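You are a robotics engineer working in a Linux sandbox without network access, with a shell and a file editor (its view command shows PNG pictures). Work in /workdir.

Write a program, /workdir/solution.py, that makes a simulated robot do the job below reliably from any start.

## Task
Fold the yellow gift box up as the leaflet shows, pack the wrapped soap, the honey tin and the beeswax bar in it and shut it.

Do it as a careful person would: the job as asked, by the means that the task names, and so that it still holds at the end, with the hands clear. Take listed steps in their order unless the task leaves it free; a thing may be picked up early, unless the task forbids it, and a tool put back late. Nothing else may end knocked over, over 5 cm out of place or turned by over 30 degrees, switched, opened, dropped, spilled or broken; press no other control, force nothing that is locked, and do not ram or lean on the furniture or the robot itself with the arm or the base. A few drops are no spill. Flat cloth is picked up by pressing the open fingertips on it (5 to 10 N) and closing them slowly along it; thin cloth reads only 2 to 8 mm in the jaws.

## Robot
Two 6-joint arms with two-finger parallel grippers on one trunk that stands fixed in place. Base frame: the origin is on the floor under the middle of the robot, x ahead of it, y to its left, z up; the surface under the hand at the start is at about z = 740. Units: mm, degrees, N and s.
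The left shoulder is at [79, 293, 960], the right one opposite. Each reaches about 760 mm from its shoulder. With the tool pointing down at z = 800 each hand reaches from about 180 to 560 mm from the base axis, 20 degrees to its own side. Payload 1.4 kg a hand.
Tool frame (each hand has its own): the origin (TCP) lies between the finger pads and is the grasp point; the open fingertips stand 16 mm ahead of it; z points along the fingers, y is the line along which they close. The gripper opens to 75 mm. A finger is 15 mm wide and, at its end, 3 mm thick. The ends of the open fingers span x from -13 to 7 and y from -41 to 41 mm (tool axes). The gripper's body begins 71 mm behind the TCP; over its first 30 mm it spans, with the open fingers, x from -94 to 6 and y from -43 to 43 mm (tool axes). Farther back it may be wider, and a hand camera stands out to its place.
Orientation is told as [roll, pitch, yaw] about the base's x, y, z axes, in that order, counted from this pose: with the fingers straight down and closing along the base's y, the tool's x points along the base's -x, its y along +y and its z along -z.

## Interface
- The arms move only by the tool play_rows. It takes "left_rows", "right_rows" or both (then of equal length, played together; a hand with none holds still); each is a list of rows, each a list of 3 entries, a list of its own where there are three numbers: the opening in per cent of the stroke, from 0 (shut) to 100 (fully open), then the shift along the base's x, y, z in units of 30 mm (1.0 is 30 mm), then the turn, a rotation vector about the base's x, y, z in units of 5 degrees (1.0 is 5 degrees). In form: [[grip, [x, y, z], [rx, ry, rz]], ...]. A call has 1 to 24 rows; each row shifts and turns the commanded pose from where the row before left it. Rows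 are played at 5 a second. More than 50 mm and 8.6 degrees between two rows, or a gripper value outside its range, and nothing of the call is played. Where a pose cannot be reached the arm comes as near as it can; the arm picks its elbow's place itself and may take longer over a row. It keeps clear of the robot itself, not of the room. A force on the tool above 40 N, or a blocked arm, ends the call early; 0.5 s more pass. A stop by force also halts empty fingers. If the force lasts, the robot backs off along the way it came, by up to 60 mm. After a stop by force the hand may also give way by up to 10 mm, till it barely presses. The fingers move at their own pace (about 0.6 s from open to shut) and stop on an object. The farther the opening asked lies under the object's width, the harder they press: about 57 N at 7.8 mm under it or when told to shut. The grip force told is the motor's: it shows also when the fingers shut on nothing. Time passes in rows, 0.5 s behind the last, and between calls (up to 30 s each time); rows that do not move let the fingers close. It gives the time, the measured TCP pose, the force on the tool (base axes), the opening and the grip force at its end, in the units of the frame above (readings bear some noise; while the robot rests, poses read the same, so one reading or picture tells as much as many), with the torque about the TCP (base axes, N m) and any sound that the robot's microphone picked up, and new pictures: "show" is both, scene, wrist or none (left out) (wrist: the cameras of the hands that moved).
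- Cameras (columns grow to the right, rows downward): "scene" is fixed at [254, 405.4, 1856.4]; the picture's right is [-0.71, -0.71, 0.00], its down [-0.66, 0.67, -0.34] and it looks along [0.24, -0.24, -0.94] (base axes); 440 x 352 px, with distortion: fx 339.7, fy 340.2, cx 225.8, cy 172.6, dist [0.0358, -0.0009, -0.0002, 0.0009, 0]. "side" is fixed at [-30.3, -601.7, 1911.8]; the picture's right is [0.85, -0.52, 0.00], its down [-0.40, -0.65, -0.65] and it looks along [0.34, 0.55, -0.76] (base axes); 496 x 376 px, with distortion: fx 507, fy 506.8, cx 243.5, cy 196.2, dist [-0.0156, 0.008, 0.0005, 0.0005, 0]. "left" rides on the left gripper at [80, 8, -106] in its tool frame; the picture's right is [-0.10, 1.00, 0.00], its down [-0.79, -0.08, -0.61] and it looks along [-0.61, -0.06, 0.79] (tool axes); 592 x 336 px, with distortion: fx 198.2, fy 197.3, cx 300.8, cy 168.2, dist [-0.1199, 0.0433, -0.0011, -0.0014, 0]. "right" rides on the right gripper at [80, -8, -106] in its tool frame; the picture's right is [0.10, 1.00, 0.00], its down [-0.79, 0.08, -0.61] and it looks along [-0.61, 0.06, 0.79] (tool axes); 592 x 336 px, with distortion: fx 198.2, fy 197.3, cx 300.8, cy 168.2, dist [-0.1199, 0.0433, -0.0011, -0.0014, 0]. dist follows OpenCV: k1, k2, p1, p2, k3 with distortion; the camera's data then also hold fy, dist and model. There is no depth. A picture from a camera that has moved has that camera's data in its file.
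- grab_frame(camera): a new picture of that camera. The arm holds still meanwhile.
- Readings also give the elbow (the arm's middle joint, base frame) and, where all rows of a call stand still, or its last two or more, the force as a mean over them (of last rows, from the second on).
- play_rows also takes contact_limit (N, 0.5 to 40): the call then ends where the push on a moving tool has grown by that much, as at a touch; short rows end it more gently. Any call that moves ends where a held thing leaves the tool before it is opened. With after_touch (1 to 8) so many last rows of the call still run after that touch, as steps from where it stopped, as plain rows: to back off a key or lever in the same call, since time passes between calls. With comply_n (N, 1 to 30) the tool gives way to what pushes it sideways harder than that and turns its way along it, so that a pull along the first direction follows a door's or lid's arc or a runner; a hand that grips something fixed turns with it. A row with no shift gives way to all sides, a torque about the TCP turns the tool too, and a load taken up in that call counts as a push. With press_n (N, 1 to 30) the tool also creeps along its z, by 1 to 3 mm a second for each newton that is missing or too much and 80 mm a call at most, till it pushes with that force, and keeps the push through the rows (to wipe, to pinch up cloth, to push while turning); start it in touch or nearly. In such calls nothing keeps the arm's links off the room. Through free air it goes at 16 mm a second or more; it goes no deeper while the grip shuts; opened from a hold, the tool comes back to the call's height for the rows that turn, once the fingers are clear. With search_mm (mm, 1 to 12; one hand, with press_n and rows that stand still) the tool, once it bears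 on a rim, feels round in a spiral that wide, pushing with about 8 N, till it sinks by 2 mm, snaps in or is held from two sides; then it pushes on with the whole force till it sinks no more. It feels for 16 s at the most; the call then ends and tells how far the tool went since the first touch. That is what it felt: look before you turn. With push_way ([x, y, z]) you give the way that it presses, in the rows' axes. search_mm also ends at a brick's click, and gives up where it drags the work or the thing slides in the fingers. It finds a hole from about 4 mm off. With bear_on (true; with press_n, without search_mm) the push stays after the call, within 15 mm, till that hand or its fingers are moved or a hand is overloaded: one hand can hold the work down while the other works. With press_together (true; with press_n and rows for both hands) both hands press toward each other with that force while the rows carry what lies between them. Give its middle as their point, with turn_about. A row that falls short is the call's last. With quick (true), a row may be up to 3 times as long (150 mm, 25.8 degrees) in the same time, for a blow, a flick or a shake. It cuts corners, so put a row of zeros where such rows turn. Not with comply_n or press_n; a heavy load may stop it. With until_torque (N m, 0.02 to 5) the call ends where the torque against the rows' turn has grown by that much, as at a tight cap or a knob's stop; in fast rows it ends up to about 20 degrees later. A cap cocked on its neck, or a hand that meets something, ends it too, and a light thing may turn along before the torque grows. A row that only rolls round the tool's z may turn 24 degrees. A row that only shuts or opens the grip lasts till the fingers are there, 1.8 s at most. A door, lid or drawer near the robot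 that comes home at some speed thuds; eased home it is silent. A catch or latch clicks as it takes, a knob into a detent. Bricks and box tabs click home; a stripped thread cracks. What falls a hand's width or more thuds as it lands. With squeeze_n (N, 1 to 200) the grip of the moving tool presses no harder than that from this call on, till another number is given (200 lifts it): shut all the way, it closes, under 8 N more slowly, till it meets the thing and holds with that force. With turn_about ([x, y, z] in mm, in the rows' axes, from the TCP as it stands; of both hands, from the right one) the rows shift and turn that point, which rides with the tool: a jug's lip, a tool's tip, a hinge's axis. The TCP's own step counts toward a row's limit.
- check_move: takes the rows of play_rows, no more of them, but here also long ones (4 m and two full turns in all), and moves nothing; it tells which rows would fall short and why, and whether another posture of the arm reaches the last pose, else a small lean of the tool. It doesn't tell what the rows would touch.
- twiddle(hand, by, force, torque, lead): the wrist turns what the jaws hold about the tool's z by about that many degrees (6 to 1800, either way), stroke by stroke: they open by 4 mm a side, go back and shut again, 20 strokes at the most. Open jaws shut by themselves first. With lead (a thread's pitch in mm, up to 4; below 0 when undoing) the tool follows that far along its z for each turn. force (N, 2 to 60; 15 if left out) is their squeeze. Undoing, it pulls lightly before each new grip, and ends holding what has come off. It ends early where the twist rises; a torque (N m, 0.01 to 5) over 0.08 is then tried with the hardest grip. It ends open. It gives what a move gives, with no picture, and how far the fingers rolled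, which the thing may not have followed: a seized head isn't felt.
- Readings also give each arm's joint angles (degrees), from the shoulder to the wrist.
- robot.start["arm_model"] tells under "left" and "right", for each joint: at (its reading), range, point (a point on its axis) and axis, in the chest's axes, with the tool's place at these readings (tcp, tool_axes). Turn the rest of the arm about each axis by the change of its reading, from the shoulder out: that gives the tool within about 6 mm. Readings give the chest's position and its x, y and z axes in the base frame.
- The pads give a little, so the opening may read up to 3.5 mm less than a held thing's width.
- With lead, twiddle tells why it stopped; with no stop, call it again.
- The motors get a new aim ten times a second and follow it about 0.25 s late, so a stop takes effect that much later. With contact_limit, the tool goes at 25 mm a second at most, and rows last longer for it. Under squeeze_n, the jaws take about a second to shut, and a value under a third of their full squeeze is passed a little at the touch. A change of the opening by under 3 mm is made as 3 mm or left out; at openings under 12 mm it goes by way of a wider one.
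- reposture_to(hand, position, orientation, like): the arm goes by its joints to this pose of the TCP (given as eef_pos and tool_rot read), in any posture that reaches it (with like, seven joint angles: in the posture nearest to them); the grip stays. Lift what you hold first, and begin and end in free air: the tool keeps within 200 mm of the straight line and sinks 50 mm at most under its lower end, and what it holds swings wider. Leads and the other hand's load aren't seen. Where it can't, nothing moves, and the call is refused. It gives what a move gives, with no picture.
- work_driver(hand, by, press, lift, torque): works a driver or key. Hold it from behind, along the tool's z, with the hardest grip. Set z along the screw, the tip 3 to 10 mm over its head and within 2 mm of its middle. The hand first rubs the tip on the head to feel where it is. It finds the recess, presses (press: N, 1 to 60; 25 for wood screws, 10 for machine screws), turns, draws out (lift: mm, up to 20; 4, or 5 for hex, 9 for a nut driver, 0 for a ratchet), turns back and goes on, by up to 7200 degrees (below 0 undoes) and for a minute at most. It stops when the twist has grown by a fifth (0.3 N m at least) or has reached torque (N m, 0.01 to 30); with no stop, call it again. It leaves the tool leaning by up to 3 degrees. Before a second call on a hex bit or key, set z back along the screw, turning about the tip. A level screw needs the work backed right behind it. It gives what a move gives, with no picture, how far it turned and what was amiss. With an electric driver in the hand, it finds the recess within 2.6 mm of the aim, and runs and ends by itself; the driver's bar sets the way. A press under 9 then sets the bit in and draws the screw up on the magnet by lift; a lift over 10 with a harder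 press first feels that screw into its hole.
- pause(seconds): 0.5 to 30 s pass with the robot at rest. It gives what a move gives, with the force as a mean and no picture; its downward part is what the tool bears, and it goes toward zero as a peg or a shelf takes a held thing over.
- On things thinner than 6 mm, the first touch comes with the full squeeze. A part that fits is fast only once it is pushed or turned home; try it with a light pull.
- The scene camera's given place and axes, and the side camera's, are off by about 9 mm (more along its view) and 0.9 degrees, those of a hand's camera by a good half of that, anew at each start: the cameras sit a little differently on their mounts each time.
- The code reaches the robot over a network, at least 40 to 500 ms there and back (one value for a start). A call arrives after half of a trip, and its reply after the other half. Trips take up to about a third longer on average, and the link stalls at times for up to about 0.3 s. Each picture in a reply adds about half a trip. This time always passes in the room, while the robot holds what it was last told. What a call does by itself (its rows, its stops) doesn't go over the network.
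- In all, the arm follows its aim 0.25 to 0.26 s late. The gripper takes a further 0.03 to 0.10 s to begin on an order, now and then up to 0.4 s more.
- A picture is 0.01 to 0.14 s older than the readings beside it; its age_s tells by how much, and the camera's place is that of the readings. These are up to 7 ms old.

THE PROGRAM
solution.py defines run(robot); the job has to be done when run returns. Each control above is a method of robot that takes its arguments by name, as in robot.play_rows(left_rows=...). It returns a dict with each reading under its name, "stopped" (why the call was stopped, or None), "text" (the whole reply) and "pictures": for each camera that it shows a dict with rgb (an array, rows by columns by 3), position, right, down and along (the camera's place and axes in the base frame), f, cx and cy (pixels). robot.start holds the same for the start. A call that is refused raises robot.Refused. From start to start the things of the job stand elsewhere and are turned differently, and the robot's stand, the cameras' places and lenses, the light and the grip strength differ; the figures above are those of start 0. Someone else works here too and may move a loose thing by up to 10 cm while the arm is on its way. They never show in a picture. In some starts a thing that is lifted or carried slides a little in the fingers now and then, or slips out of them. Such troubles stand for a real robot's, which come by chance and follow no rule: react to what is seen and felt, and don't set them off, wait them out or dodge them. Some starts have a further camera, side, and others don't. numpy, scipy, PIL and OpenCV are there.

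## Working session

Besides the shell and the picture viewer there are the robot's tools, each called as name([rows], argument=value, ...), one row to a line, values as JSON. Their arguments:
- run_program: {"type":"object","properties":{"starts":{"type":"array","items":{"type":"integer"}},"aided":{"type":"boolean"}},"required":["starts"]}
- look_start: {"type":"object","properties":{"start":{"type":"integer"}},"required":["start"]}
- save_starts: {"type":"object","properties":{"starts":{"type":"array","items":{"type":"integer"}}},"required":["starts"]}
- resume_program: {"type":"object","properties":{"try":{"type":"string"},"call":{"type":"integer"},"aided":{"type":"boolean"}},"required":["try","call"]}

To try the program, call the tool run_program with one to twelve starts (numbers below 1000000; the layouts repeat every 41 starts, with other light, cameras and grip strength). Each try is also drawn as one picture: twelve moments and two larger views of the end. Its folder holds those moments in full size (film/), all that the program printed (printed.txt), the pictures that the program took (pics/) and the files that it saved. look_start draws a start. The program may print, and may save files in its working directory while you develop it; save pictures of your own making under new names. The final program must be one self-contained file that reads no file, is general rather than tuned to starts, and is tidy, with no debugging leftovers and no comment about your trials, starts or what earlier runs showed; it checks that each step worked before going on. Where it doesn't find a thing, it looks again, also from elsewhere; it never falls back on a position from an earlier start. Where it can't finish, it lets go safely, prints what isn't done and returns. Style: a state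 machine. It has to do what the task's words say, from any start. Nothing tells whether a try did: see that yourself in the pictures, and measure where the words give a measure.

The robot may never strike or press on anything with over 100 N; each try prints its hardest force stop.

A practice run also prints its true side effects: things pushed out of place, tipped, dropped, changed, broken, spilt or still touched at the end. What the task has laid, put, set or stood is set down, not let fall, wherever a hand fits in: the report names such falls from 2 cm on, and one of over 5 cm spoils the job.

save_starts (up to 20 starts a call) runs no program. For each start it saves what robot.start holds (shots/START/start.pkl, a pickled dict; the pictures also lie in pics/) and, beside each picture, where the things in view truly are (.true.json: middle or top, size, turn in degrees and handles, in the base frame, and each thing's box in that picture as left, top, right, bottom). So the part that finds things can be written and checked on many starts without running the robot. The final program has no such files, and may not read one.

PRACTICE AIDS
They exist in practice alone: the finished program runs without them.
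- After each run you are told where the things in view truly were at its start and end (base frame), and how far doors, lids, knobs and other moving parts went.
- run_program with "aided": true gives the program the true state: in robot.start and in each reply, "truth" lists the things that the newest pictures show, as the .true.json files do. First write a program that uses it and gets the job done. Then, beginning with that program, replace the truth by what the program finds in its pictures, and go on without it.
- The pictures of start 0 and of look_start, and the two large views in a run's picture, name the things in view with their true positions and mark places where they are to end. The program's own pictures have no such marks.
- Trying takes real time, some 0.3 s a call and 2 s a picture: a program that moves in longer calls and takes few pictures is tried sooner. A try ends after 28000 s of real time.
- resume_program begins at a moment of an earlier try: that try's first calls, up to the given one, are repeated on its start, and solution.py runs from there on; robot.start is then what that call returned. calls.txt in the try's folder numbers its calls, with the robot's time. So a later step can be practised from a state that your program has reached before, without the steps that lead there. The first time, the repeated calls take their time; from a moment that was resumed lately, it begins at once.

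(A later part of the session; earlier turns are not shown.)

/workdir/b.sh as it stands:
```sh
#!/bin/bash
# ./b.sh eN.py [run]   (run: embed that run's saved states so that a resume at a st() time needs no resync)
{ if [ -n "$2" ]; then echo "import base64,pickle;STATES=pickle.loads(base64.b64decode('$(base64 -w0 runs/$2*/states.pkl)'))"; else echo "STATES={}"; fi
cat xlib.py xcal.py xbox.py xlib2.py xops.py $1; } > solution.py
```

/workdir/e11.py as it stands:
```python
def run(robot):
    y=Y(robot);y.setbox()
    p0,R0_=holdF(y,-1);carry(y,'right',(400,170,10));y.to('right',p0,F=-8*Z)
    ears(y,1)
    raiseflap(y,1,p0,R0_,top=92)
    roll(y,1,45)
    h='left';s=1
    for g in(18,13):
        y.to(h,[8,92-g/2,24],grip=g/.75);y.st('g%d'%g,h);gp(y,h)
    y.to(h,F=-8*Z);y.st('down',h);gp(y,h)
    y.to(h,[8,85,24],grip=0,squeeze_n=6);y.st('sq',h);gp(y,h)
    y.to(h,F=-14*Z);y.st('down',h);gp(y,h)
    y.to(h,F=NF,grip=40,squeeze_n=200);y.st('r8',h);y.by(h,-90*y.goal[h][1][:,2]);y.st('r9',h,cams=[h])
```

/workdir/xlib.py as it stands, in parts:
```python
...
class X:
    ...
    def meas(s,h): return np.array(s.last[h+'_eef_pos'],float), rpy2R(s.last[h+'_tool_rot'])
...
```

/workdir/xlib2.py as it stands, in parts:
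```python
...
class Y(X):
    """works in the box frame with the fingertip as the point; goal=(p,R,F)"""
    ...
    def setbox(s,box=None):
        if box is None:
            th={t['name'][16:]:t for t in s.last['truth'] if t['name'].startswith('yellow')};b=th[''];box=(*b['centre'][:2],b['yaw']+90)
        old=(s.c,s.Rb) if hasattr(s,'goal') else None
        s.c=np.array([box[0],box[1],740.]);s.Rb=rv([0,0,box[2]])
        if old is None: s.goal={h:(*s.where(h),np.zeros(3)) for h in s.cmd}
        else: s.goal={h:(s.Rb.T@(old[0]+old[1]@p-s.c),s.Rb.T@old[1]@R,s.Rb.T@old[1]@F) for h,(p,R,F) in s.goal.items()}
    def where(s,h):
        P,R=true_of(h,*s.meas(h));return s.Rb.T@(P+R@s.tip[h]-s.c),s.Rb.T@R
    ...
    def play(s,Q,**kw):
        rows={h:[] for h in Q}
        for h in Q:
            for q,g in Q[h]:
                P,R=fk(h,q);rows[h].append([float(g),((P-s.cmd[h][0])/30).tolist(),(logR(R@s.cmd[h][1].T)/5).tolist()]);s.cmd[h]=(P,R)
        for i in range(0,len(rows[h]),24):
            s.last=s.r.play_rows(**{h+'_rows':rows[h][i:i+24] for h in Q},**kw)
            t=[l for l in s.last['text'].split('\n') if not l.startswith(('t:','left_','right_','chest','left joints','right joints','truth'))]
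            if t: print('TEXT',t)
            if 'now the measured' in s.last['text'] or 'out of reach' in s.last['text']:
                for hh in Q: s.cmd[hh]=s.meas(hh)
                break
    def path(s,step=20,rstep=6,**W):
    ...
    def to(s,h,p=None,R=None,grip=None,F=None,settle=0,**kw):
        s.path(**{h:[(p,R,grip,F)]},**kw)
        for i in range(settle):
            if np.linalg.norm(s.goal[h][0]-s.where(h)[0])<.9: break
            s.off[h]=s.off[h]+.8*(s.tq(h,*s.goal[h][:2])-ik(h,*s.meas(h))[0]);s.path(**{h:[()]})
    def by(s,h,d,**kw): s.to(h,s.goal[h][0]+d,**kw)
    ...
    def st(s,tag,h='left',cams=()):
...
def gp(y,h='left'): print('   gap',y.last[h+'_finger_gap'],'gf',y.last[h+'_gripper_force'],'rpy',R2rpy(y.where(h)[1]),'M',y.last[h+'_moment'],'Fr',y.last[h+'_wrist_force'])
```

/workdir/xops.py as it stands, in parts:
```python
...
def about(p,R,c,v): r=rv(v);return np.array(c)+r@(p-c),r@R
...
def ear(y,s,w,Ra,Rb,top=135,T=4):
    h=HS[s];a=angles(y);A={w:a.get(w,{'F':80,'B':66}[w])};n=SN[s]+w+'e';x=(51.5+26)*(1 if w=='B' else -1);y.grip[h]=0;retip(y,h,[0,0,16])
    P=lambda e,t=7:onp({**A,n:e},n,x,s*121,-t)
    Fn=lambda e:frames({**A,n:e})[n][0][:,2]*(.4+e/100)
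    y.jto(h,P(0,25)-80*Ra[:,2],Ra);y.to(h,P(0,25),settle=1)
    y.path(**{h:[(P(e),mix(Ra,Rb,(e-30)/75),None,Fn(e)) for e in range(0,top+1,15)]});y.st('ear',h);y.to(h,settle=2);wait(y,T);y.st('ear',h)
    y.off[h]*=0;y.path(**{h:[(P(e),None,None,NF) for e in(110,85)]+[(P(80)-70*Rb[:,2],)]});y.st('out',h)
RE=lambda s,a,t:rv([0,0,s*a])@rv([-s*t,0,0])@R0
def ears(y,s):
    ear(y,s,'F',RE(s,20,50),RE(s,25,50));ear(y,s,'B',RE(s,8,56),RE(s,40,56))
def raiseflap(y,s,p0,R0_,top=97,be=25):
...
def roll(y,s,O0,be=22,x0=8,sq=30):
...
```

View /workdir/start0/pics/000_scene.png

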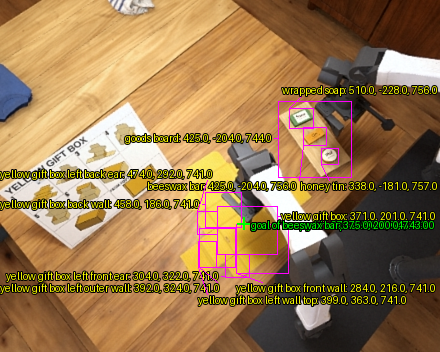

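```bash
cd /workdir; cat o1.py; cat e10.py; cat e9.py; tail -5 runs/027_start0/printed.txt | cut -c1-400
```

```text
for f in('xlib','xcal','xbox'): exec(open(f+'.py').read())
SN={1:'L',-1:'R'};HS={1:'left',-1:'right'}
RE=lambda s,a,t:rv([0,0,s*a])@rv([-s*t,0,0])@R0
for s,b in((1,(400,170,10)),(-1,(400,170,10)),(-1,(420,295,-10))):
    g=grasp({'F':81},'F',-93,-s*50,*ud(s*30),-s);hh=HS[-s]
    for w,t,a0,a1 in(('F',50,20,25),('B',55,5,35),('B',58,10,40)):
      for B in((62,75) if w=='B' else (70,)):
        A={'F':80,'B':B,SN[s]+'Fe':80};n=SN[s]+w+'e';x=(51.5+26)*(1 if w=='B' else -1)
        P=lambda e,t=7:onp({**A,n:e},n,x,s*121,-t);R=lambda e:RE(s,np.interp(e,[40,100],[a0,a1]),t)
        W=[(P(0,25)-90*R(0)[:,2],0)]+[(P(e),e) for e in(0,40,70,100,135)]
        print(s,w,t,a0,a1,B,[int(margin(HS[s],b,p,R(e))) for p,e in W],int(min(apart(caps(HS[s],b,p,R(e)),caps(hh,b,*g)) for p,e in W)),[near(clear(HS[s],p,R(e),0,{**A,n:e}),15,('tip','fing')) for p,e in W])
def run(robot):
    y=Y(robot);y.setbox()
    park(y,'right')
    y.by('left',60*Z)
    p0,R0_=pinchF(y,'left',-1)
    carry(y,'left',(430,290,-30))
    y.to('left',*about(p0,R0_,[0,88,0],[-8,0,0]));y.st('rolled',cams=['left'])
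    h='right';y.grip[h]=54;retip(y,h,[0,-20,16])
    G=lambda a,w:grasp({'B':a,'RW':w},'RW',178,-92,*ud(110),1)
    p,R=G(0,27);p[2]=6;u=R[:,2]*[1,1,0];u/=np.linalg.norm(u)
    y.jto(h,p-65*u-90*R[:,2],R);y.to(h,p-65*u,settle=2);y.st('before',h,cams=[h])
    y.to(h,p,settle=1);y.st('in',h,cams=[h])
    y.to('left',p0,R0_);letgo(y,'left')
    hold(y,'left',(-20,150),lean(24,-16,58),N=16);y.setbox()
    retip(y,h,[0,0,16]);y.to(h,*G(5,27),grip=0,squeeze_n=40);y.st('pinch',h);gp(y,h)
    for a,w in((30,15),(60,0),(90,0),(115,0),(135,0)):
        y.path(right=[G(a-10,w),G(a,w)]);y.st(str(a),h);y.to(h,settle=1);y.st(str(a),h)
    wait(y,8);y.st('135',h);gp(y,h);y.off[h]*=0
    y.path(right=[G(a,0) for a in(120,100,80)]);y.st('back',h)
    letgo(y,h,80,cams=[h])
    unhold(y,'left');y.st('end',cams=['left'])
def run(robot):
    y=Y(robot);h='left';y.setbox()
    crease(y,h,(-55,35),(-1,0),1,0,34)
    assert angles(y)['F']>5
    y.grip[h]=0
    R=lambda t:lean(t,-15,70)
    def P(a,r=62):
        t=math.radians(a);return np.array([-51.5-r*math.cos(t)-5*math.sin(t),35,2+r*math.sin(t)-3*math.cos(t)])
    y.jto(h,[-142,35,80],R(25))
    hold(y,'right',(28,-25),tilt(85,45,0));y.setbox()
    y.to(h,[-140,35,6],settle=2);y.st('before')
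    y.to(h,[-116,35,5]);y.st('in')
    y.path(left=[([-112,35,15],),([-105,35,30],),(P(50),R(25))]);y.st('50')
    y.path(left=[(P(a),R(max(0,(110-a)/2.4))) for a in(65,80,95,110,125)]);y.st('125')
    y.to(h,P(137),F=[3,0,-3]);y.st('135');wait(y,8);y.st('135')
    y.to(h,F=NF);y.path(left=[(P(a),) for a in(120,100,80)]+[([-100,35,110],)]);y.st('front',cams=[h])
    unhold(y,'right');y.st('end')
           ~~~~~~~~~~~~^^
Refused: row 1 steps farther than a row can; nothing moved
```

View /workdir/v/leaf2.png

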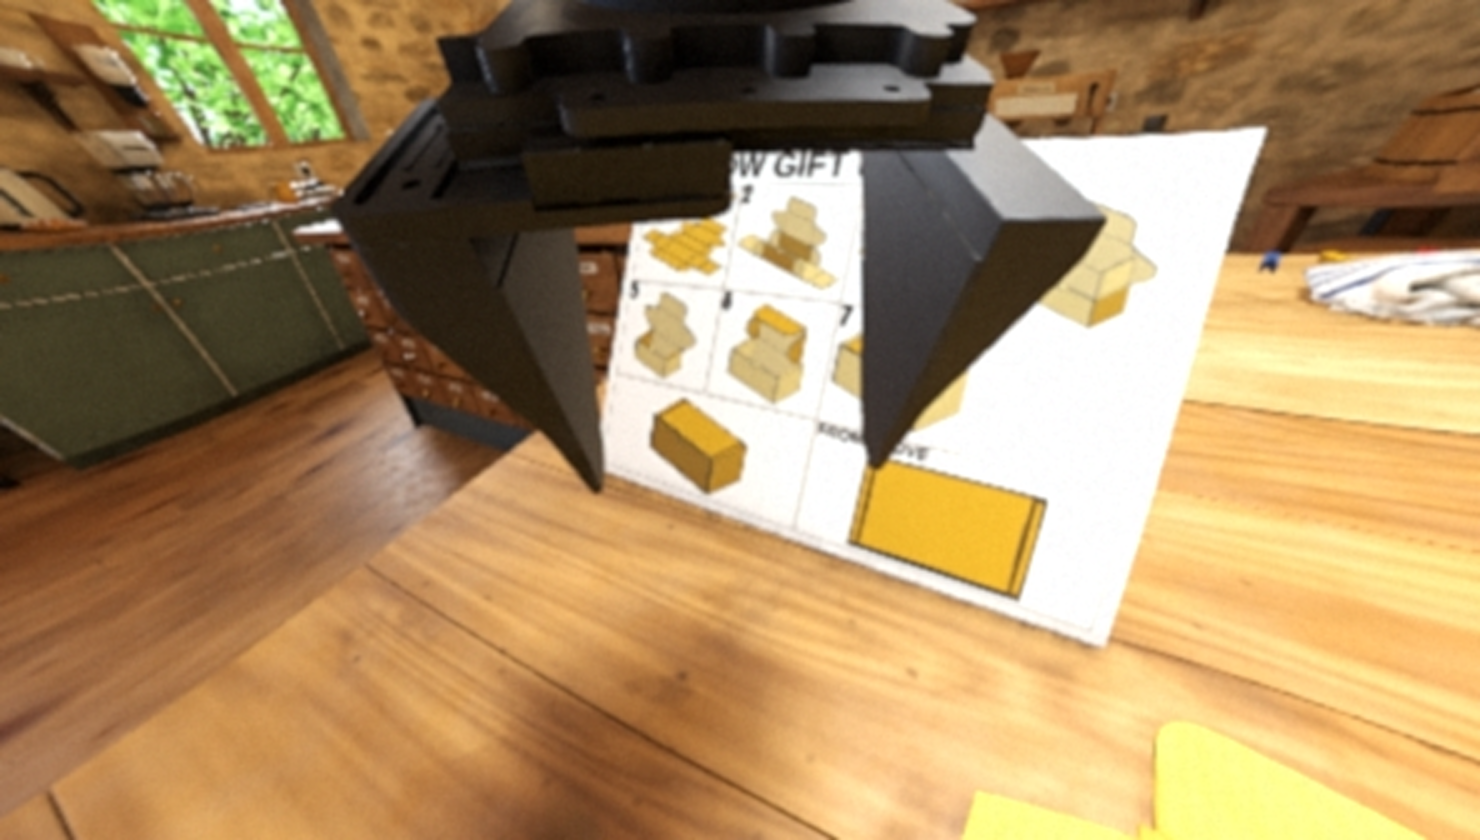

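```bash
cd /workdir; sed -i 's/for s,b in((1,(400,170,10)),(-1,(400,170,10)),(-1,(420,295,-10)))/for s,b in((1,(430,170,10)),(-1,(430,170,10)),(-1,(430,295,-10)))/; s/((.F.,50,20,25),/(("F",45,5,15),/' o1.py; python3 o1.py; grep -n "def ears" -A2 runs/025_start0/solution.py; grep -n "def run" -A12 runs/025_start0/solution.py
```

```text
1 F 45 5 15 70 [35, 43, 43, 43, 43, 44] 104 ['', '', '', '', '', '']
1 B 55 5 35 62 [12, 33, 33, 34, 41, 43] 91 ['', '', '', '', '', '']
1 B 55 5 35 75 [11, 33, 33, 34, 40, 41] 92 ['', '', '', '', '', 'body/LW:14']
1 B 58 10 40 62 [21, 30, 30, 32, 37, 37] 85 ['', '', '', '', '', '']
1 B 58 10 40 75 [20, 30, 30, 32, 35, 35] 86 ['', '', '', '', '', '']
-1 F 45 5 15 70 [45, 47, 47, 50, 53, 55] 104 ['', '', '', '', '', '']
-1 B 55 5 35 62 [-11, 3, 25, 46, 49, 47] 91 ['', '', '', '', '', '']
-1 B 55 5 35 75 [-11, 10, 30, 46, 48, 47] 92 ['', '', '', '', '', 'body/RW:14']
-1 B 58 10 40 62 [26, 26, 36, 48, 43, 42] 85 ['', '', '', '', '', '']
-1 B 58 10 40 75 [28, 30, 36, 48, 43, 42] 86 ['', '', '', '', '', '']
-1 F 45 5 15 70 [47, 46, 48, 43, 38, 37] 104 ['', '', '', '', '', '']
-1 B 55 5 35 62 [52, 47, 51, 37, 25, 24] 91 ['', '', '', '', '', '']
-1 B 55 5 35 75 [52, 49, 50, 37, 24, 24] 92 ['', '', '', '', '', 'body/RW:14']
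-1 B 58 10 40 62 [51, 47, 45, 33, 21, 21] 85 ['', '', '', '', '', '']
-1 B 58 10 40 75 [51, 46, 45, 32, 21, 21] 86 ['', '', '', '', '', '']
301:def ears(y,s):
302-    R=lean(10,-38*s,-70*s);ear(y,s,'F',R,R);ear(y,s,'B',lean(0,-42*s,0),lean(15,-38*s,-85*s))
303-def raiseflap(y,s,p0,R0_,top=97,be=25):
318:def run(robot):
319-    y=Y(robot);y.setbox()
320-    park(y,'right')
321-    rise(y,'left',160)
322-    pinchF(y,'left',-1);carry(y,'left',(400,190,-15));letgo(y,'left')
323-    park(y,'left');y.st('parked')
324-    p0,R0_=holdF(y,-1);carry(y,'right',(400,170,10));y.to('right',p0,F=-6*Z)
325-    ears(y,1)
326-    y.st('ears',cams=['left'])
327-    raiseflap(y,1,p0,R0_)
328-    letgo(y,'right');y.st('end',cams=['left','right'])
```

```bash
cd /workdir; python3 - <<'E'
s=open('xops.py').read()
s=s.replace("ear(y,s,'F',RE(s,20,50),RE(s,25,50))","ear(y,s,'F',RE(s,5,45),RE(s,15,45))")
open('xops.py','w').write(s)
s=open('xlib2.py').read()
s=s.replace("""                for hh in Q: s.cmd[hh]=s.meas(hh)
""","""                for hh in Q: s.cmd[hh]=s.meas(hh);s.goal[hh]=(*s.where(hh),np.zeros(3));s.off[hh]=np.zeros(6)
""")
open('xlib2.py','w').write(s)
E
sed -i 's/(400,170,10)/(430,170,10)/' e11.py; ./b.sh e11.py
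```

```text
(no output)
```

resume_program(try="025_start0", call=120, aided=true)

```text
start 0: the program ran to its end; ended at 329 s after 66 calls; force stops 0; side effects: gift box front is still touched; picture: runs/028_start0/film.png
truly, at the start (base frame, mm): yellow gift box middle [371.0, 201.0, 741.0], turned -100.0 degrees; wrapped soap middle [510.0, -228.0, 756.0], turned -108.0 degrees; yellow gift box inside top [375.0, 200.0, 743.0], turned -100.0 degrees; honey tin middle [338.0, -181.0, 757.0], turned -105.0 degrees; beeswax bar middle [425.0, -204.0, 756.0], turned -101.0 degrees; goods board middle [425.0, -204.0, 744.0], turned -105.0 degrees; yellow gift box front wall middle [284.0, 216.0, 741.0], turned to 0.0 degrees (shut 90.0, open 0.0); yellow gift box back wall middle [458.0, 186.0, 741.0], turned to -0.0 degrees (shut 90.0, open 0.0); yellow gift box right outer wall middle [349.0, 78.0, 741.0], turned to -0.0 degrees (shut 90.0, open 0.0); yellow gift box right front ear middle [267.0, 110.0, 741.0], turned to -0.0 degrees (shut 90.0, open 0.0); yellow gift box right back ear middle [437.0, 80.0, 741.0], turned to 0.0 degrees (shut 90.0, open 0.0); yellow gift box left front ear middle [304.0, 322.0, 741.0], turned to -0.0 degrees (shut 90.0, open 0.0); yellow gift box left outer wall middle [392.0, 324.0, 741.0], turned to -0.0 degrees (shut 90.0, open 0.0); yellow gift box right wall top middle [342.0, 39.0, 741.0], turned to 0.0 degrees (shut 90.0, open 0.0); yellow gift box left back ear middle [474.0, 292.0, 741.0], turned to 0.0 degrees (shut 90.0, open 0.0); yellow gift box left wall top middle [399.0, 363.0, 741.0], turned to 0.0 degrees (shut 90.0, open 0.0)
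truly, at the end (base frame, mm): yellow gift box middle [435.0, 171.0, 742.0], turned -80.0 degrees; wrapped soap middle [510.0, -228.0, 756.0], turned -108.0 degrees; yellow gift box inside top [439.0, 172.0, 744.0], turned -80.0 degrees; honey tin middle [338.0, -181.0, 757.0], turned -105.0 degrees; beeswax bar middle [425.0, -204.0, 756.0], turned -101.0 degrees; yellow gift box left inner wall middle [418.0, 269.0, 820.0], turned to 63.5 degrees (shut 90.0, open 0.0); yellow gift box right front ear middle [397.0, 55.0, 776.0], turned to -1.3 degrees (shut 90.0, open 0.0); yellow gift box front wall middle [378.0, 161.0, 778.0], turned to 80.3 degrees (shut 90.0, open 0.0); yellow gift box left front ear middle [385.0, 252.0, 782.0], turned to 81.5 degrees (shut 90.0, open 0.0); yellow gift box left wall top middle [412.0, 302.0, 804.0], turned to 43.8 degrees (shut 90.0, open 0.0); yellow gift box left outer wall middle [416.0, 281.0, 772.0], turned to 51.0 degrees (shut 90.0, open 0.0); yellow gift box right outer wall middle [456.0, 48.0, 742.0], turned to 0.6 degrees (shut 90.0, open 0.0); yellow gift box left back ear middle [467.0, 269.0, 784.0], turned to 72.7 degrees (shut 90.0, open 0.0); yellow gift box right wall top middle [463.0, 9.0, 742.0], turned to 1.1 degrees (shut 90.0, open 0.0); yellow gift box right back ear middle [520.0, 76.0, 772.0], turned to 0.1 degrees (shut 90.0, open 0.0); yellow gift box back wall middle [502.0, 182.0, 775.0], turned to 62.9 degrees (shut 90.0, open 0.0)
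truly, parts that move: yellow gift box front wall turns from 90 (shut) to 0 (open) degrees: 0 at the start, 0 to 80.7 on the way, 80.3 at the end; yellow gift box back wall turns from 90 (shut) to 0 (open) degrees: -0 at the start, -0 to 66.2 on the way, 62.9 at the end; yellow gift box right outer wall turns from 90 (shut) to 0 (open) degrees: -0 at the start, -0 to 2.7 on the way, 0.6 at the end; yellow gift box right front ear turns from 90 (shut) to 0 (open) degrees: -0 at the start, -1.4 to -0 on the way, -1.3 at the end; yellow gift box right back ear turns from 90 (shut) to 0 (open) degrees: 0 at the start, 0 to 0.1 on the way, 0.1 at the end; yellow gift box left front ear turns from 90 (shut) to 0 (open) degrees: -0 at the start, -1.4 to 142.6 on the way, 81.5 at the end; yellow gift box left outer wall turns from 90 (shut) to 0 (open) degrees: -0 at the start, -0 to 91 on the way, 51 at the end; yellow gift box right wall top turns from 90 (shut) to 0 (open) degrees: 0 at the start, 0 to 1.1 on the way, 1.1 at the end
=1.2 RFe=-1.3 RO=0.4 (438, 167, 741, 9, 0)
314.8_r4 l [ 9.7 59.1 35.5] goal [ 8. 61. 35.] F [ 0.2 -0.1 -2.4] B=63.0 F=80.2 LBe=89.4 LFe=92.0 LI=54.1 LO=89.8 LT=78.0 LW=1.2 RFe=-1.3 RO=0.4 RT=1.1 (438, 167, 741, 9, 0)
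316.0_r5 l [10.3 66.7 30.4] goal [ 8. 72. 28.] F [ 0.6 -0.2 -2.8] B=63.0 F=80.2 LBe=89.1 LFe=90.9 LI=68.1 LO=89.2 LT=79.7 LW=1.2 RFe=-1.3 RO=0.4 RT=1.1 (438, 166, 741, 9, 0)
   gap 40.3 gf 0.4 rpy [ -0.2 -22.8  -0.2] M [-0.02, 0.09, 0.04] Fr [1.0, -1.1, 2.2]
317.4_r6 l [10.2 73.2 26. ] goal [ 8. 79. 24.] F [ 0.7  0.1 -2.7] B=63.0 F=80.2 LBe=89.0 LFe=89.4 LI=83.2 LO=89.1 LT=79.3 LW=1.2 RFe=-1.3 RO=0.4 RT=1.1 (438, 166, 741, 9, 0)
   gap 26.4 gf 1.3 rpy [ -0.6 -22.6   0.1] M [-0.05, 0.06, 0.0] Fr [0.5, -0.3, 2.0]
318.9_g18 l [10.5 77.4 25.6] goal [ 8. 83. 24.] F [ 0.7 -0.  -2.7] B=63.0 F=80.2 LBe=89.1 LFe=89.4 LI=95.1 LO=89.4 LT=76.1 LW=1.2 RFe=-1.3 RO=0.4 RT=1.1 (438, 166, 741, 9, 0)
   gap 17.4 gf 5.1 rpy [ -0.5 -22.6   0.1] M [-0.08, -0.03, 0.02] Fr [-0.5, -0.8, 3.8]
TEXT ['stopped in row 1 (left hand): the held thing left the tool; the commanded pose is now the measured one']
320.4_g13 l [10.7 79.1 26. ] goal [10.7 79.1 26. ] F [0. 0. 0.] B=63.0 F=80.2 LBe=89.3 LFe=89.4 LI=105.8 LO=89.7 LT=70.1 LW=1.2 RFe=-1.3 RO=0.4 RT=1.1 (438, 166, 742, 9, 0)
   gap 13.0 gf 3.3 rpy [ -0.3 -22.6  -0.1] M [-0.03, -0.12, -0.02] Fr [-0.8, -1.0, 0.0]
321.9_down l [ 9.7 79.6 24.6] goal [10.7 79.1 26. ] F [-0.3  0.  -6.9] B=63.0 F=80.2 LBe=89.3 LFe=89.4 LI=105.9 LO=89.7 LT=70.1 LW=1.2 RFe=-1.3 RO=0.4 RT=1.1 (438, 166, 742, 9, 0)
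   gap 12.7 gf 3.2 rpy [ -0.3 -22.4  -0.2] M [0.03, 0.02, 0.0] Fr [1.0, -0.5, 5.5]
323.4_sq l [ 5.4 82.4 21.3] goal [ 8. 85. 24.] F [ 0.3  0.3 -7.4] B=63.0 F=80.3 LBe=89.5 LFe=89.5 LI=110.8 LO=89.9 LT=69.2 LW=1.2 RFe=-1.3 RO=0.4 RT=1.1 (438, 167, 742, 9, 0)
   gap 8.7 gf 21.7 rpy [ -0.4 -21.7  -0.5] M [0.17, 0.1, -0.03] Fr [1.5, -1.2, 5.9]
324.7_down l [ 4.7 82.7 20.3] goal [ 8. 85. 24.] F [ -0.4   0.4 -11.9] B=63.0 F=80.3 LBe=89.5 LFe=89.5 LI=110.8 LO=89.9 LT=69.3 LW=1.2 RFe=-1.3 RO=0.4 RT=1.1 (438, 167, 742, 9, 0)
   gap 8.7 gf 21.6 rpy [ -0.4 -21.8  -0.5] M [0.16, 0.14, -0.04] Fr [2.5, -1.1, 10.6]
326.6_r8 l [ 1.6 83.6 20.4] goal [ 8. 85. 24.] F [0.5 0.5 1. ] B=62.8 F=80.5 LBe=89.1 LFe=89.3 LI=102.4 LO=89.4 LT=66.9 LW=1.2 RFe=-1.3 RT=1.1 (436, 169, 742, 10, 0)
328.5_r9 l [-27.8  88.5 103.1] goal [-26.5  85.5 107.1] F [-1.1  0.1  3.1] B=62.9 F=80.3 LBe=72.7 LFe=81.5 LI=63.5 LO=51.0 LT=43.8 RFe=-1.3 RO=0.6 RT=1.1 (435, 171, 742, 10, 1)
```

```bash
cd /workdir; cut -c1-230 runs/028_start0/printed.txt | head -30; python3 mont.py -h 2>&1 | head -5; cat mont.py
```

```text
229.9_pinched r [-58.3 -48.6  44.8] goal [-58.3 -50.   42.9] F [ 0.1  0.7 -1.1] B=66.1 F=80.7 LFe=-1.3 RFe=-1.3 RW=6.4 (401, 190, 742, -15, 0)
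   gap 2.5 gf 37.5 rpy [-11.  -29.9  95.7] M [-0.06, 0.03, 0.01] Fr [0.1, 0.6, 0.7]
234.3_carried r [-57.8 -48.8  45.3] goal [-58.3 -50.   43.9] F [ 0.3 -0.3 -0.8] B=66.0 F=80.7 LFe=-1.3 RFe=-1.3 RO=0.5 RW=6.4 (430, 171, 742, 10, 0)
244.0_ear l [-29.1  62.4  31.4] goal [-25.6  64.3  32.1] F [-1.1 -1.5 -0.2] B=66.0 F=80.3 LBe=-0.7 LFe=142.6 LI=1.0 LT=1.0 RFe=-1.3 RO=0.5 (433, 170, 742, 9, 0)
251.4_ear l [-27.3  63.1  32.5] goal [-25.6  64.3  32.1] F [-0.4 -0.9 -0.2] B=66.0 F=80.3 LBe=-0.7 LFe=139.6 LI=1.0 LT=1.0 RFe=-1.3 RO=0.5 (433, 170, 742, 9, 0)
253.3_out l [-37.6 144.4  79.7] goal [-34.6 145.9  82.2] F [0.1 1.  1.1] B=66.0 F=80.3 LBe=-0.7 LFe=81.5 LI=1.0 LT=1.0 RFe=-1.3 RO=0.5 (433, 170, 742, 9, 0)
263.2_ear l [34.8 64.  39.6] goal [34.2 64.3 37.6] F [ 1.5 -2.4 -1.5] B=63.2 F=80.4 LBe=123.1 LFe=81.5 LI=1.0 LO=0.4 LT=1.0 LW=1.2 RFe=-1.3 RO=0.4 (432, 170, 741, 9, 0)
270.6_ear l [35.3 64.3 37.1] goal [34.2 64.3 37.6] F [ 1.5 -2.3 -1.6] B=63.2 F=80.4 LBe=124.3 LFe=81.5 LI=1.0 LO=0.4 LT=1.0 LW=1.2 RFe=-1.3 RO=0.4 (432, 170, 741, 9, 0)
272.5_out l [ -6.2 141.9  76.7] goal [ -6.6 142.5  78.4] F [-0.1  0.7  0.7] F=80.4 LBe=72.7 LFe=81.5 LI=1.0 LO=0.4 LT=1.0 LW=1.2 RFe=-1.3 RO=0.4 (432, 170, 742, 9, 0)
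275.1_tilted r [-56.8 -51.7  49.4] goal [-58.3 -54.7  46.7] F [ 0.2  0.1 -0.5] F=80.2 LBe=72.7 LFe=81.5 LI=1.0 LO=0.4 LT=1.0 LW=1.2 RFe=-1.3 RO=2.7 RT=1.1 (432, 170, 748, 10, 4)
285.4_forked l [  4.8 204.8   9.8] goal [  5. 205.   9.] F [ 1.3 -1.2 -0.7] B=63.2 F=80.3 LBe=72.7 LFe=81.5 LI=1.0 LO=1.1 LT=1.0 RFe=-1.3 RO=2.6 RT=1.1 (432, 169, 748, 10, 3)
289.6_pinch l [  4.4 193.9  32.9] goal [  5.  194.2  32.4] F [ 1.2 -1.4 -0.7] B=63.2 F=80.5 LBe=72.6 LFe=81.4 LI=10.7 LO=8.5 LT=10.2 RFe=-1.3 RO=0.4 RT=1.1 (436, 168, 741, 9, 0)
   gap 2.5 gf 36.1 rpy [-62.6 -12.2  22.3] M [0.03, 0.0, 0.1] Fr [-0.1, -1.7, 0.1]
292.7_up l [  4.2  86.3 118.2] goal [  5.   84.4 113.1] F [ 0.7 -1.2 -1.7] F=80.1 LBe=87.3 LFe=88.4 LI=2.6 LO=85.9 LT=3.9 LW=1.2 RFe=-1.3 RO=0.4 RT=1.1 (438, 166, 742, 9, 0)
299.2_up l [  4.3  83.3 118.1] goal [  5.   84.4 113.1] F [ 1.7 -1.6 -4.2] F=80.0 LBe=88.6 LFe=89.1 LI=1.4 LO=88.4 LT=2.8 LW=1.2 RFe=-1.3 RO=0.4 RT=1.1 (438, 166, 741, 9, 0)
303.8_raised l [-21.9 182.8 134.3] goal [-20.4 183.6 137.5] F [-0.   0.5  1. ] B=63.0 F=80.1 LFe=81.5 LI=1.4 LO=47.4 LT=1.3 RFe=-1.3 RO=0.4 RT=1.1 (438, 167, 741, 9, 0)
311.2_r1 l [  6.4  68.1 121.5] goal [  8.   67.6 123.4] F [ 0.1 -1.2 -1.3] F=80.1 LBe=90.0 LFe=90.1 LI=9.7 LO=90.3 LT=11.4 LW=1.2 RFe=-1.3 RO=0.4 RT=1.1 (438, 167, 741, 9, 0)
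312.5_r2 l [ 6.6 37.9 83.8] goal [ 8.  38.2 83.4] F [ 0.8 -0.8 -3. ] B=63.0 F=80.1 LBe=91.5 LFe=94.3 LI=12.9 LO=91.0 LT=70.8 LW=1.2 RFe=-1.3 RO=0.4 (438, 167, 741, 9, 0)
313.9_r3 l [ 9.2 60.4 56.1] goal [ 8. 61. 55.] F [ 0.6 -0.5 -3.1] B=63.0 F=80.1 LBe=90.9 LFe=94.1 LI=40.1 LO=90.7 LT=76.2 LW=1.2 RFe=-1.3 RO=0.4 (438, 167, 741, 9, 0)
314.8_r4 l [ 9.7 59.1 35.5] goal [ 8. 61. 35.] F [ 0.2 -0.1 -2.4] B=63.0 F=80.2 LBe=89.4 LFe=92.0 LI=54.1 LO=89.8 LT=78.0 LW=1.2 RFe=-1.3 RO=0.4 RT=1.1 (438, 167, 741, 9, 0)
316.0_r5 l [10.3 66.7 30.4] goal [ 8. 72. 28.] F [ 0.6 -0.2 -2.8] B=63.0 F=80.2 LBe=89.1 LFe=90.9 LI=68.1 LO=89.2 LT=79.7 LW=1.2 RFe=-1.3 RO=0.4 RT=1.1 (438, 166, 741, 9, 0)
   gap 40.3 gf 0.4 rpy [ -0.2 -22.8  -0.2] M [-0.02, 0.09, 0.04] Fr [1.0, -1.1, 2.2]
317.4_r6 l [10.2 73.2 26. ] goal [ 8. 79. 24.] F [ 0.7  0.1 -2.7] B=63.0 F=80.2 LBe=89.0 LFe=89.4 LI=83.2 LO=89.1 LT=79.3 LW=1.2 RFe=-1.3 RO=0.4 RT=1.1 (438, 166, 741, 9, 0)
   gap 26.4 gf 1.3 rpy [ -0.6 -22.6   0.1] M [-0.05, 0.06, 0.0] Fr [0.5, -0.3, 2.0]
318.9_g18 l [10.5 77.4 25.6] goal [ 8. 83. 24.] F [ 0.7 -0.  -2.7] B=63.0 F=80.2 LBe=89.1 LFe=89.4 LI=95.1 LO=89.4 LT=76.1 LW=1.2 RFe=-1.3 RO=0.4 RT=1.1 (438, 166, 741, 9, 0)
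   gap 17.4 gf 5.1 rpy [ -0.5 -22.6   0.1] M [-0.08, -0.03, 0.02] Fr [-0.5, -0.8, 3.8]
TEXT ['stopped in row 1 (left hand): the held thing left the tool; the commanded pose is now the measured one']
320.4_g13 l [10.7 79.1 26. ] goal [10.7 79.1 26. ] F [0. 0. 0.] B=63.0 F=80.2 LBe=89.3 LFe=89.4 LI=105.8 LO=89.7 LT=70.1 LW=1.2 RFe=-1.3 RO=0.4 RT=1.1 (438, 166, 742, 9, 0)
   gap 13.0 gf 3.3 rpy [ -0.3 -22.6  -0.1] M [-0.03, -0.12, -0.02] Fr [-0.8, -1.0, 0.0]
321.9_down l [ 9.7 79.6 24.6] goal [10.7 79.1 26. ] F [-0.3  0.  -6.9] B=63.0 F=80.2 LBe=89.3 LFe=89.4 LI=105.9 LO=89.7 LT=70.1 LW=1.2 RFe=-1.3 RO=0.4 RT=1.1 (438, 166, 742, 9, 0)
usage: mont.py [-h] [-r R] [-c C] [-s S] [-g G] [-o O] [-k K]
               names [names ...]

positional arguments:
  names
import sys,pickle,cv2,numpy as np,glob
def load(f):
    if f.endswith('.png'): return cv2.imread(f)
    return pickle.load(open(f,'rb'))[0]['rgb'][...,::-1].copy()
def mont(files,out='v/m.png',cols=3,scale=1.0,gamma=1,crop=None):
    ims=[]
    for f in files:
        im=load(f)
        if crop: im=im[crop[1]:crop[3],crop[0]:crop[2]]
        im=(255*(im/255.)**gamma).astype(np.uint8)
        im=cv2.resize(im,None,fx=scale,fy=scale,interpolation=cv2.INTER_CUBIC)
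        cv2.putText(im,f.split('/')[-1].rsplit('.',1)[0],(4,16),0,.55,(255,0,0),2); ims.append(im)
    h=max(i.shape[0] for i in ims);w=max(i.shape[1] for i in ims)
    rows=-(-len(ims)//cols); o=np.zeros((rows*h,cols*w,3),np.uint8)
    for k,i in enumerate(ims): o[k//cols*h:k//cols*h+i.shape[0],k%cols*w:k%cols*w+i.shape[1]]=i
    cv2.imwrite(out,o)
if __name__=='__main__':
    import argparse
    a=argparse.ArgumentParser();a.add_argument('names',nargs='+');a.add_argument('-r',default=None);a.add_argument('-c',type=int,default=3);a.add_argument('-s',type=float,default=1);a.add_argument('-g',type=float,default=1);a.add_argument('-o',default='v/m.png');a.add_argument('-k',default=None)
    a=a.parse_args(); r=sorted(glob.glob('runs/%s*'%(a.r or '')))[-1]
    fs=[]
    for n in a.names: fs+=sorted(glob.glob(r+'/'+n+('' if n.endswith('.png') else '.pkl')))
    mont(fs,a.o,a.c,a.s,a.g,eval(a.k) if a.k else None)
```

View /workdir/runs/028_start0/film.png

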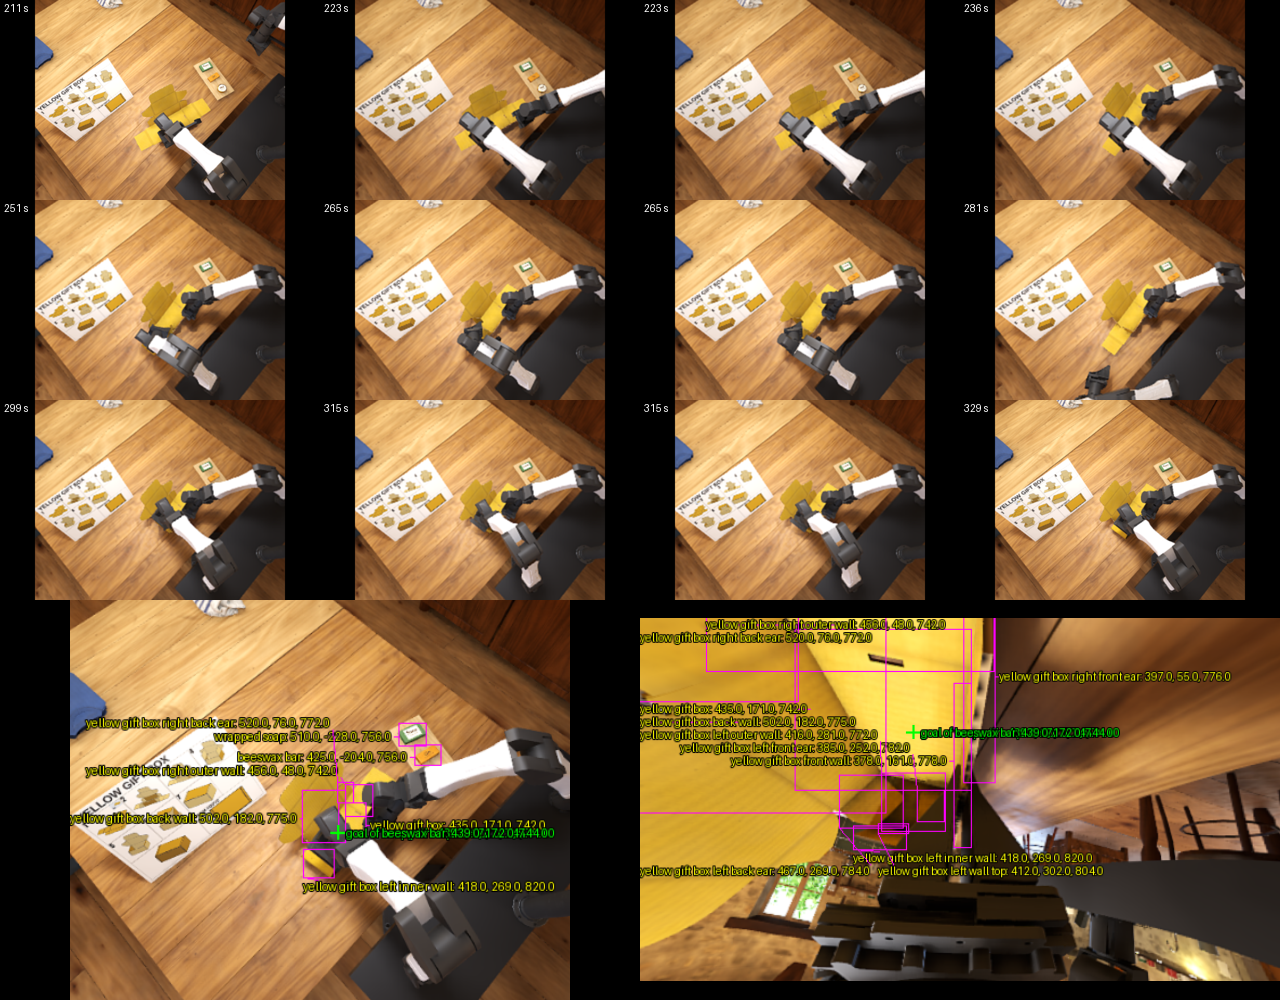

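```bash
cd /workdir; grep -n -E "30[0-9]\.[0-9]|31[0-9]\.[0-9]" runs/028_start0/calls.txt | cut -c1-120 | head -30
cat > e13.py <<'E'
def run(robot):
    y=Y(robot);h='left';s=1
    p,R,F=y.goal['right']
    y.to('right',*about(p,R,[-51.5,0,1.5],[0,10.5,0]));y.to('right',F=[1.5,0,-6]);y.st('F90','right')
    y.setbox();y.st('F90','right')
    roll(y,1,45)
    for g in(20,16,12):
        y.to(h,[8,90-g/2,24],grip=g/.75);y.st('g%d'%g,h);gp(y,h)
    y.to(h,F=-8*Z);y.st('down',h);gp(y,h)
    y.to(h,[8,85,24],grip=0,squeeze_n=6);y.st('sq',h);gp(y,h)
    y.to(h,F=-14*Z);y.st('down',h);gp(y,h)
    y.to(h,F=NF,grip=40,squeeze_n=200);y.st('r8',h);y.by(h,-90*y.goal[h][1][:,2]);y.st('r9',h,cams=[h])
E
./b.sh e13.py 028
```

```text
165:165 301.4 s play_rows
166:166 302.4 s play_rows
167:167 303.8 s play_rows
168:168 306.1 s play_rows
169:169 307.6 s play_rows
170:170 308.5 s play_rows
171:171 311.2 s play_rows
172:172 312.5 s play_rows
173:173 312.7 s grab_frame
174:174 313.9 s play_rows
175:175 314.8 s play_rows
176:176 315.0 s grab_frame
177:177 316.0 s play_rows
178:178 317.4 s play_rows
179:179 318.9 s play_rows
```

resume_program(try="028_start0", call=167, aided=true)

```text
start 0: the program ran to its end; ended at 331 s after 22 calls; force stops 0; side effects: gift box front is still touched; picture: runs/029_start0/film.png
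truly, at the start (base frame, mm): yellow gift box middle [371.0, 201.0, 741.0], turned -100.0 degrees; wrapped soap middle [510.0, -228.0, 756.0], turned -108.0 degrees; yellow gift box inside top [375.0, 200.0, 743.0], turned -100.0 degrees; honey tin middle [338.0, -181.0, 757.0], turned -105.0 degrees; beeswax bar middle [425.0, -204.0, 756.0], turned -101.0 degrees; goods board middle [425.0, -204.0, 744.0], turned -105.0 degrees; yellow gift box front wall middle [284.0, 216.0, 741.0], turned to 0.0 degrees (shut 90.0, open 0.0); yellow gift box back wall middle [458.0, 186.0, 741.0], turned to -0.0 degrees (shut 90.0, open 0.0); yellow gift box right outer wall middle [349.0, 78.0, 741.0], turned to -0.0 degrees (shut 90.0, open 0.0); yellow gift box right front ear middle [267.0, 110.0, 741.0], turned to -0.0 degrees (shut 90.0, open 0.0); yellow gift box right back ear middle [437.0, 80.0, 741.0], turned to 0.0 degrees (shut 90.0, open 0.0); yellow gift box left front ear middle [304.0, 322.0, 741.0], turned to -0.0 degrees (shut 90.0, open 0.0); yellow gift box left outer wall middle [392.0, 324.0, 741.0], turned to -0.0 degrees (shut 90.0, open 0.0); yellow gift box right wall top middle [342.0, 39.0, 741.0], turned to 0.0 degrees (shut 90.0, open 0.0); yellow gift box left back ear middle [474.0, 292.0, 741.0], turned to 0.0 degrees (shut 90.0, open 0.0); yellow gift box left wall top middle [399.0, 363.0, 741.0], turned to 0.0 degrees (shut 90.0, open 0.0)
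truly, at the end (base frame, mm): yellow gift box middle [439.0, 166.0, 741.0], turned -81.0 degrees; wrapped soap middle [510.0, -228.0, 756.0], turned -108.0 degrees; yellow gift box inside top [443.0, 167.0, 743.0], turned -81.0 degrees; honey tin middle [338.0, -181.0, 757.0], turned -105.0 degrees; beeswax bar middle [425.0, -204.0, 756.0], turned -101.0 degrees; yellow gift box left wall top middle [426.0, 250.0, 816.0], turned to 70.1 degrees (shut 90.0, open 0.0); yellow gift box right front ear middle [405.0, 52.0, 777.0], turned to -1.3 degrees (shut 90.0, open 0.0); yellow gift box front wall middle [389.0, 158.0, 778.0], turned to 90.9 degrees (shut 90.0, open 0.0); yellow gift box left front ear middle [398.0, 246.0, 776.0], turned to 89.5 degrees (shut 90.0, open 0.0); yellow gift box left inner wall middle [427.0, 244.0, 781.0], turned to 105.7 degrees (shut 90.0, open 0.0); yellow gift box left outer wall middle [425.0, 253.0, 778.0], turned to 89.7 degrees (shut 90.0, open 0.0); yellow gift box right outer wall middle [458.0, 42.0, 742.0], turned to 0.3 degrees (shut 90.0, open 0.0); yellow gift box left back ear middle [472.0, 257.0, 783.0], turned to 89.3 degrees (shut 90.0, open 0.0); yellow gift box right back ear middle [522.0, 70.0, 773.0], turned to 0.1 degrees (shut 90.0, open 0.0); yellow gift box right wall top middle [464.0, 3.0, 742.0], turned to 1.1 degrees (shut 90.0, open 0.0); yellow gift box back wall middle [506.0, 176.0, 774.0], turned to 63.1 degrees (shut 90.0, open 0.0)
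truly, parts that move: yellow gift box front wall turns from 90 (shut) to 0 (open) degrees: 0 at the start, 0 to 90.9 on the way, 90.9 at the end; yellow gift box back wall turns from 90 (shut) to 0 (open) degrees: -0 at the start, -0 to 66.2 on the way, 63.1 at the end; yellow gift box right outer wall turns from 90 (shut) to 0 (open) degrees: -0 at the start, -0 to 2.7 on the way, 0.3 at the end; yellow gift box right front ear turns from 90 (shut) to 0 (open) degrees: -0 at the start, -1.4 to -0 on the way, -1.3 at the end; yellow gift box right back ear turns from 90 (shut) to 0 (open) degrees: 0 at the start, 0 to 0.1 on the way, 0.1 at the end; yellow gift box left front ear turns from 90 (shut) to 0 (open) degrees: -0 at the start, -1.4 to 142.6 on the way, 89.5 at the end; yellow gift box left outer wall turns from 90 (shut) to 0 (open) degrees: -0 at the start, -0 to 90.3 on the way, 89.7 at the end; yellow gift box right wall top turns from 90 (shut) to 0 (open) degrees: 0 at the start, 0 to 1.1 on the way, 1.1 at the end
1, 9, 0)
316.9_r4 l [ 9.6 59.8 35.9] goal [ 8. 61. 35.] F [ 0.3 -0.2 -2.5] B=63.0 F=90.9 LBe=89.7 LFe=89.6 LI=34.8 LO=90.1 LT=93.9 LW=1.2 RFe=-1.3 RO=0.4 (438, 167, 741, 9, 0)
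318.6_r5 l [10.4 69.5 31.5] goal [ 8. 72. 28.] F [ 1.  -0.5 -3.6] B=63.1 F=90.9 LBe=89.5 LFe=89.5 LI=52.1 LO=90.0 LT=93.9 LW=1.2 RFe=-1.3 RO=0.4 (438, 166, 741, 9, 0)
   gap 40.3 gf 0.6 rpy [  0.3 -22.7  -0.1] M [0.03, 0.07, 0.07] Fr [0.0, 0.2, 3.2]
320.1_r6 l [11.4 76.9 27.3] goal [ 8. 79. 24.] F [ 1.2 -0.6 -4. ] B=63.1 F=90.9 LBe=89.5 LFe=89.5 LI=70.3 LO=90.0 LT=92.8 LW=1.2 RFe=-1.3 RO=0.4 (439, 166, 741, 9, 0)
   gap 24.5 gf 5.4 rpy [  0.5 -22.6  -0.1] M [-0.01, 0.02, 0.0] Fr [-1.0, 0.0, 2.6]
321.5_g20 l [11.  77.6 27.2] goal [ 8. 80. 24.] F [ 1.3 -0.4 -4. ] B=63.1 F=90.9 LBe=89.8 LFe=89.7 LI=81.5 LO=90.2 LT=84.4 LW=1.2 RFe=-1.3 RO=0.4 (439, 166, 741, 9, 0)
   gap 21.4 gf 11.5 rpy [  0.  -22.4   0.1] M [-0.14, -0.1, 0.02] Fr [-0.4, -0.6, 4.6]
322.4_g16 l [11.3 82.1 27.5] goal [ 8. 82. 24.] F [ 1.1 -0.7 -3.9] B=63.1 F=90.8 LBe=89.5 LFe=89.5 LI=111.6 LO=90.0 LT=68.5 LW=1.2 RFe=-1.3 (439, 165, 741, 9, 0)
   gap 9.3 gf 15.3 rpy [  0.4 -22.6   0.4] M [-0.05, -0.07, -0.09] Fr [-1.3, -2.3, 3.8]
323.3_g12 l [10.  81.6 25.9] goal [ 8. 84. 24.] F [ 1.  -0.3 -3.2] B=63.1 F=90.8 LBe=89.5 LFe=89.5 LI=105.5 LO=90.0 LT=69.9 LW=1.2 RFe=-1.3 (439, 166, 741, 9, 0)
   gap 13.3 gf 5.5 rpy [  0.2 -22.3  -0. ] M [-0.11, 0.09, 0.03] Fr [1.7, -0.4, 1.8]
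324.8_down l [ 9.5 82.6 23.7] goal [ 8. 84. 24.] F [ 0.  -0.  -8.6] B=63.1 F=90.8 LBe=89.4 LFe=89.5 LI=105.6 LO=89.8 LT=70.1 LW=1.2 RFe=-1.3 (439, 166, 741, 9, 0)
   gap 13.0 gf 4.8 rpy [ -0.1 -22.3   0. ] M [-0.05, 0.09, -0.03] Fr [1.7, 0.7, 8.0]
325.7_sq l [ 9.4 82.6 23.2] goal [ 8. 85. 24.] F [-0.4  0.2 -7.6] B=63.1 F=90.8 LBe=89.3 LFe=89.5 LI=105.6 LO=89.7 LT=70.2 LW=1.2 RFe=-1.3 (439, 166, 741, 9, 0)
   gap 13.0 gf 5.0 rpy [ -0.3 -22.4   0. ] M [0.03, 0.05, 0.01] Fr [3.8, 0.3, 6.0]
327.0_down l [ 6.3 83.4 17.4] goal [ 8. 85. 24.] F [-1.7  0.6 -9.7] B=63.1 F=90.8 LBe=89.4 LFe=89.5 LI=105.8 LO=89.7 LT=70.1 LW=1.2 RFe=-1.3 (439, 166, 741, 9, 0)
   gap 13.0 gf 5.3 rpy [ -0.1 -21.7  -0.1] M [-0.09, -0.06, 0.01] Fr [0.1, 0.7, 8.2]
328.9_r8 l [ 3.2 84.8 18.6] goal [ 8. 85. 24.] F [-0.   0.2  1.4] B=63.1 F=90.9 LBe=89.3 LFe=89.5 LI=105.9 LO=89.7 LT=70.1 RFe=-1.3 RT=1.1 (439, 166, 741, 9, 0)
330.6_r9 l [-26.1  84.7 104. ] goal [-25.7  85.  107.4] F [-0.7  0.2  1.6] B=63.1 F=90.9 LBe=89.3 LFe=89.5 LI=105.7 LO=89.7 LT=70.1 RFe=-1.3 RT=1.1 (439, 166, 741, 9, 0)
```

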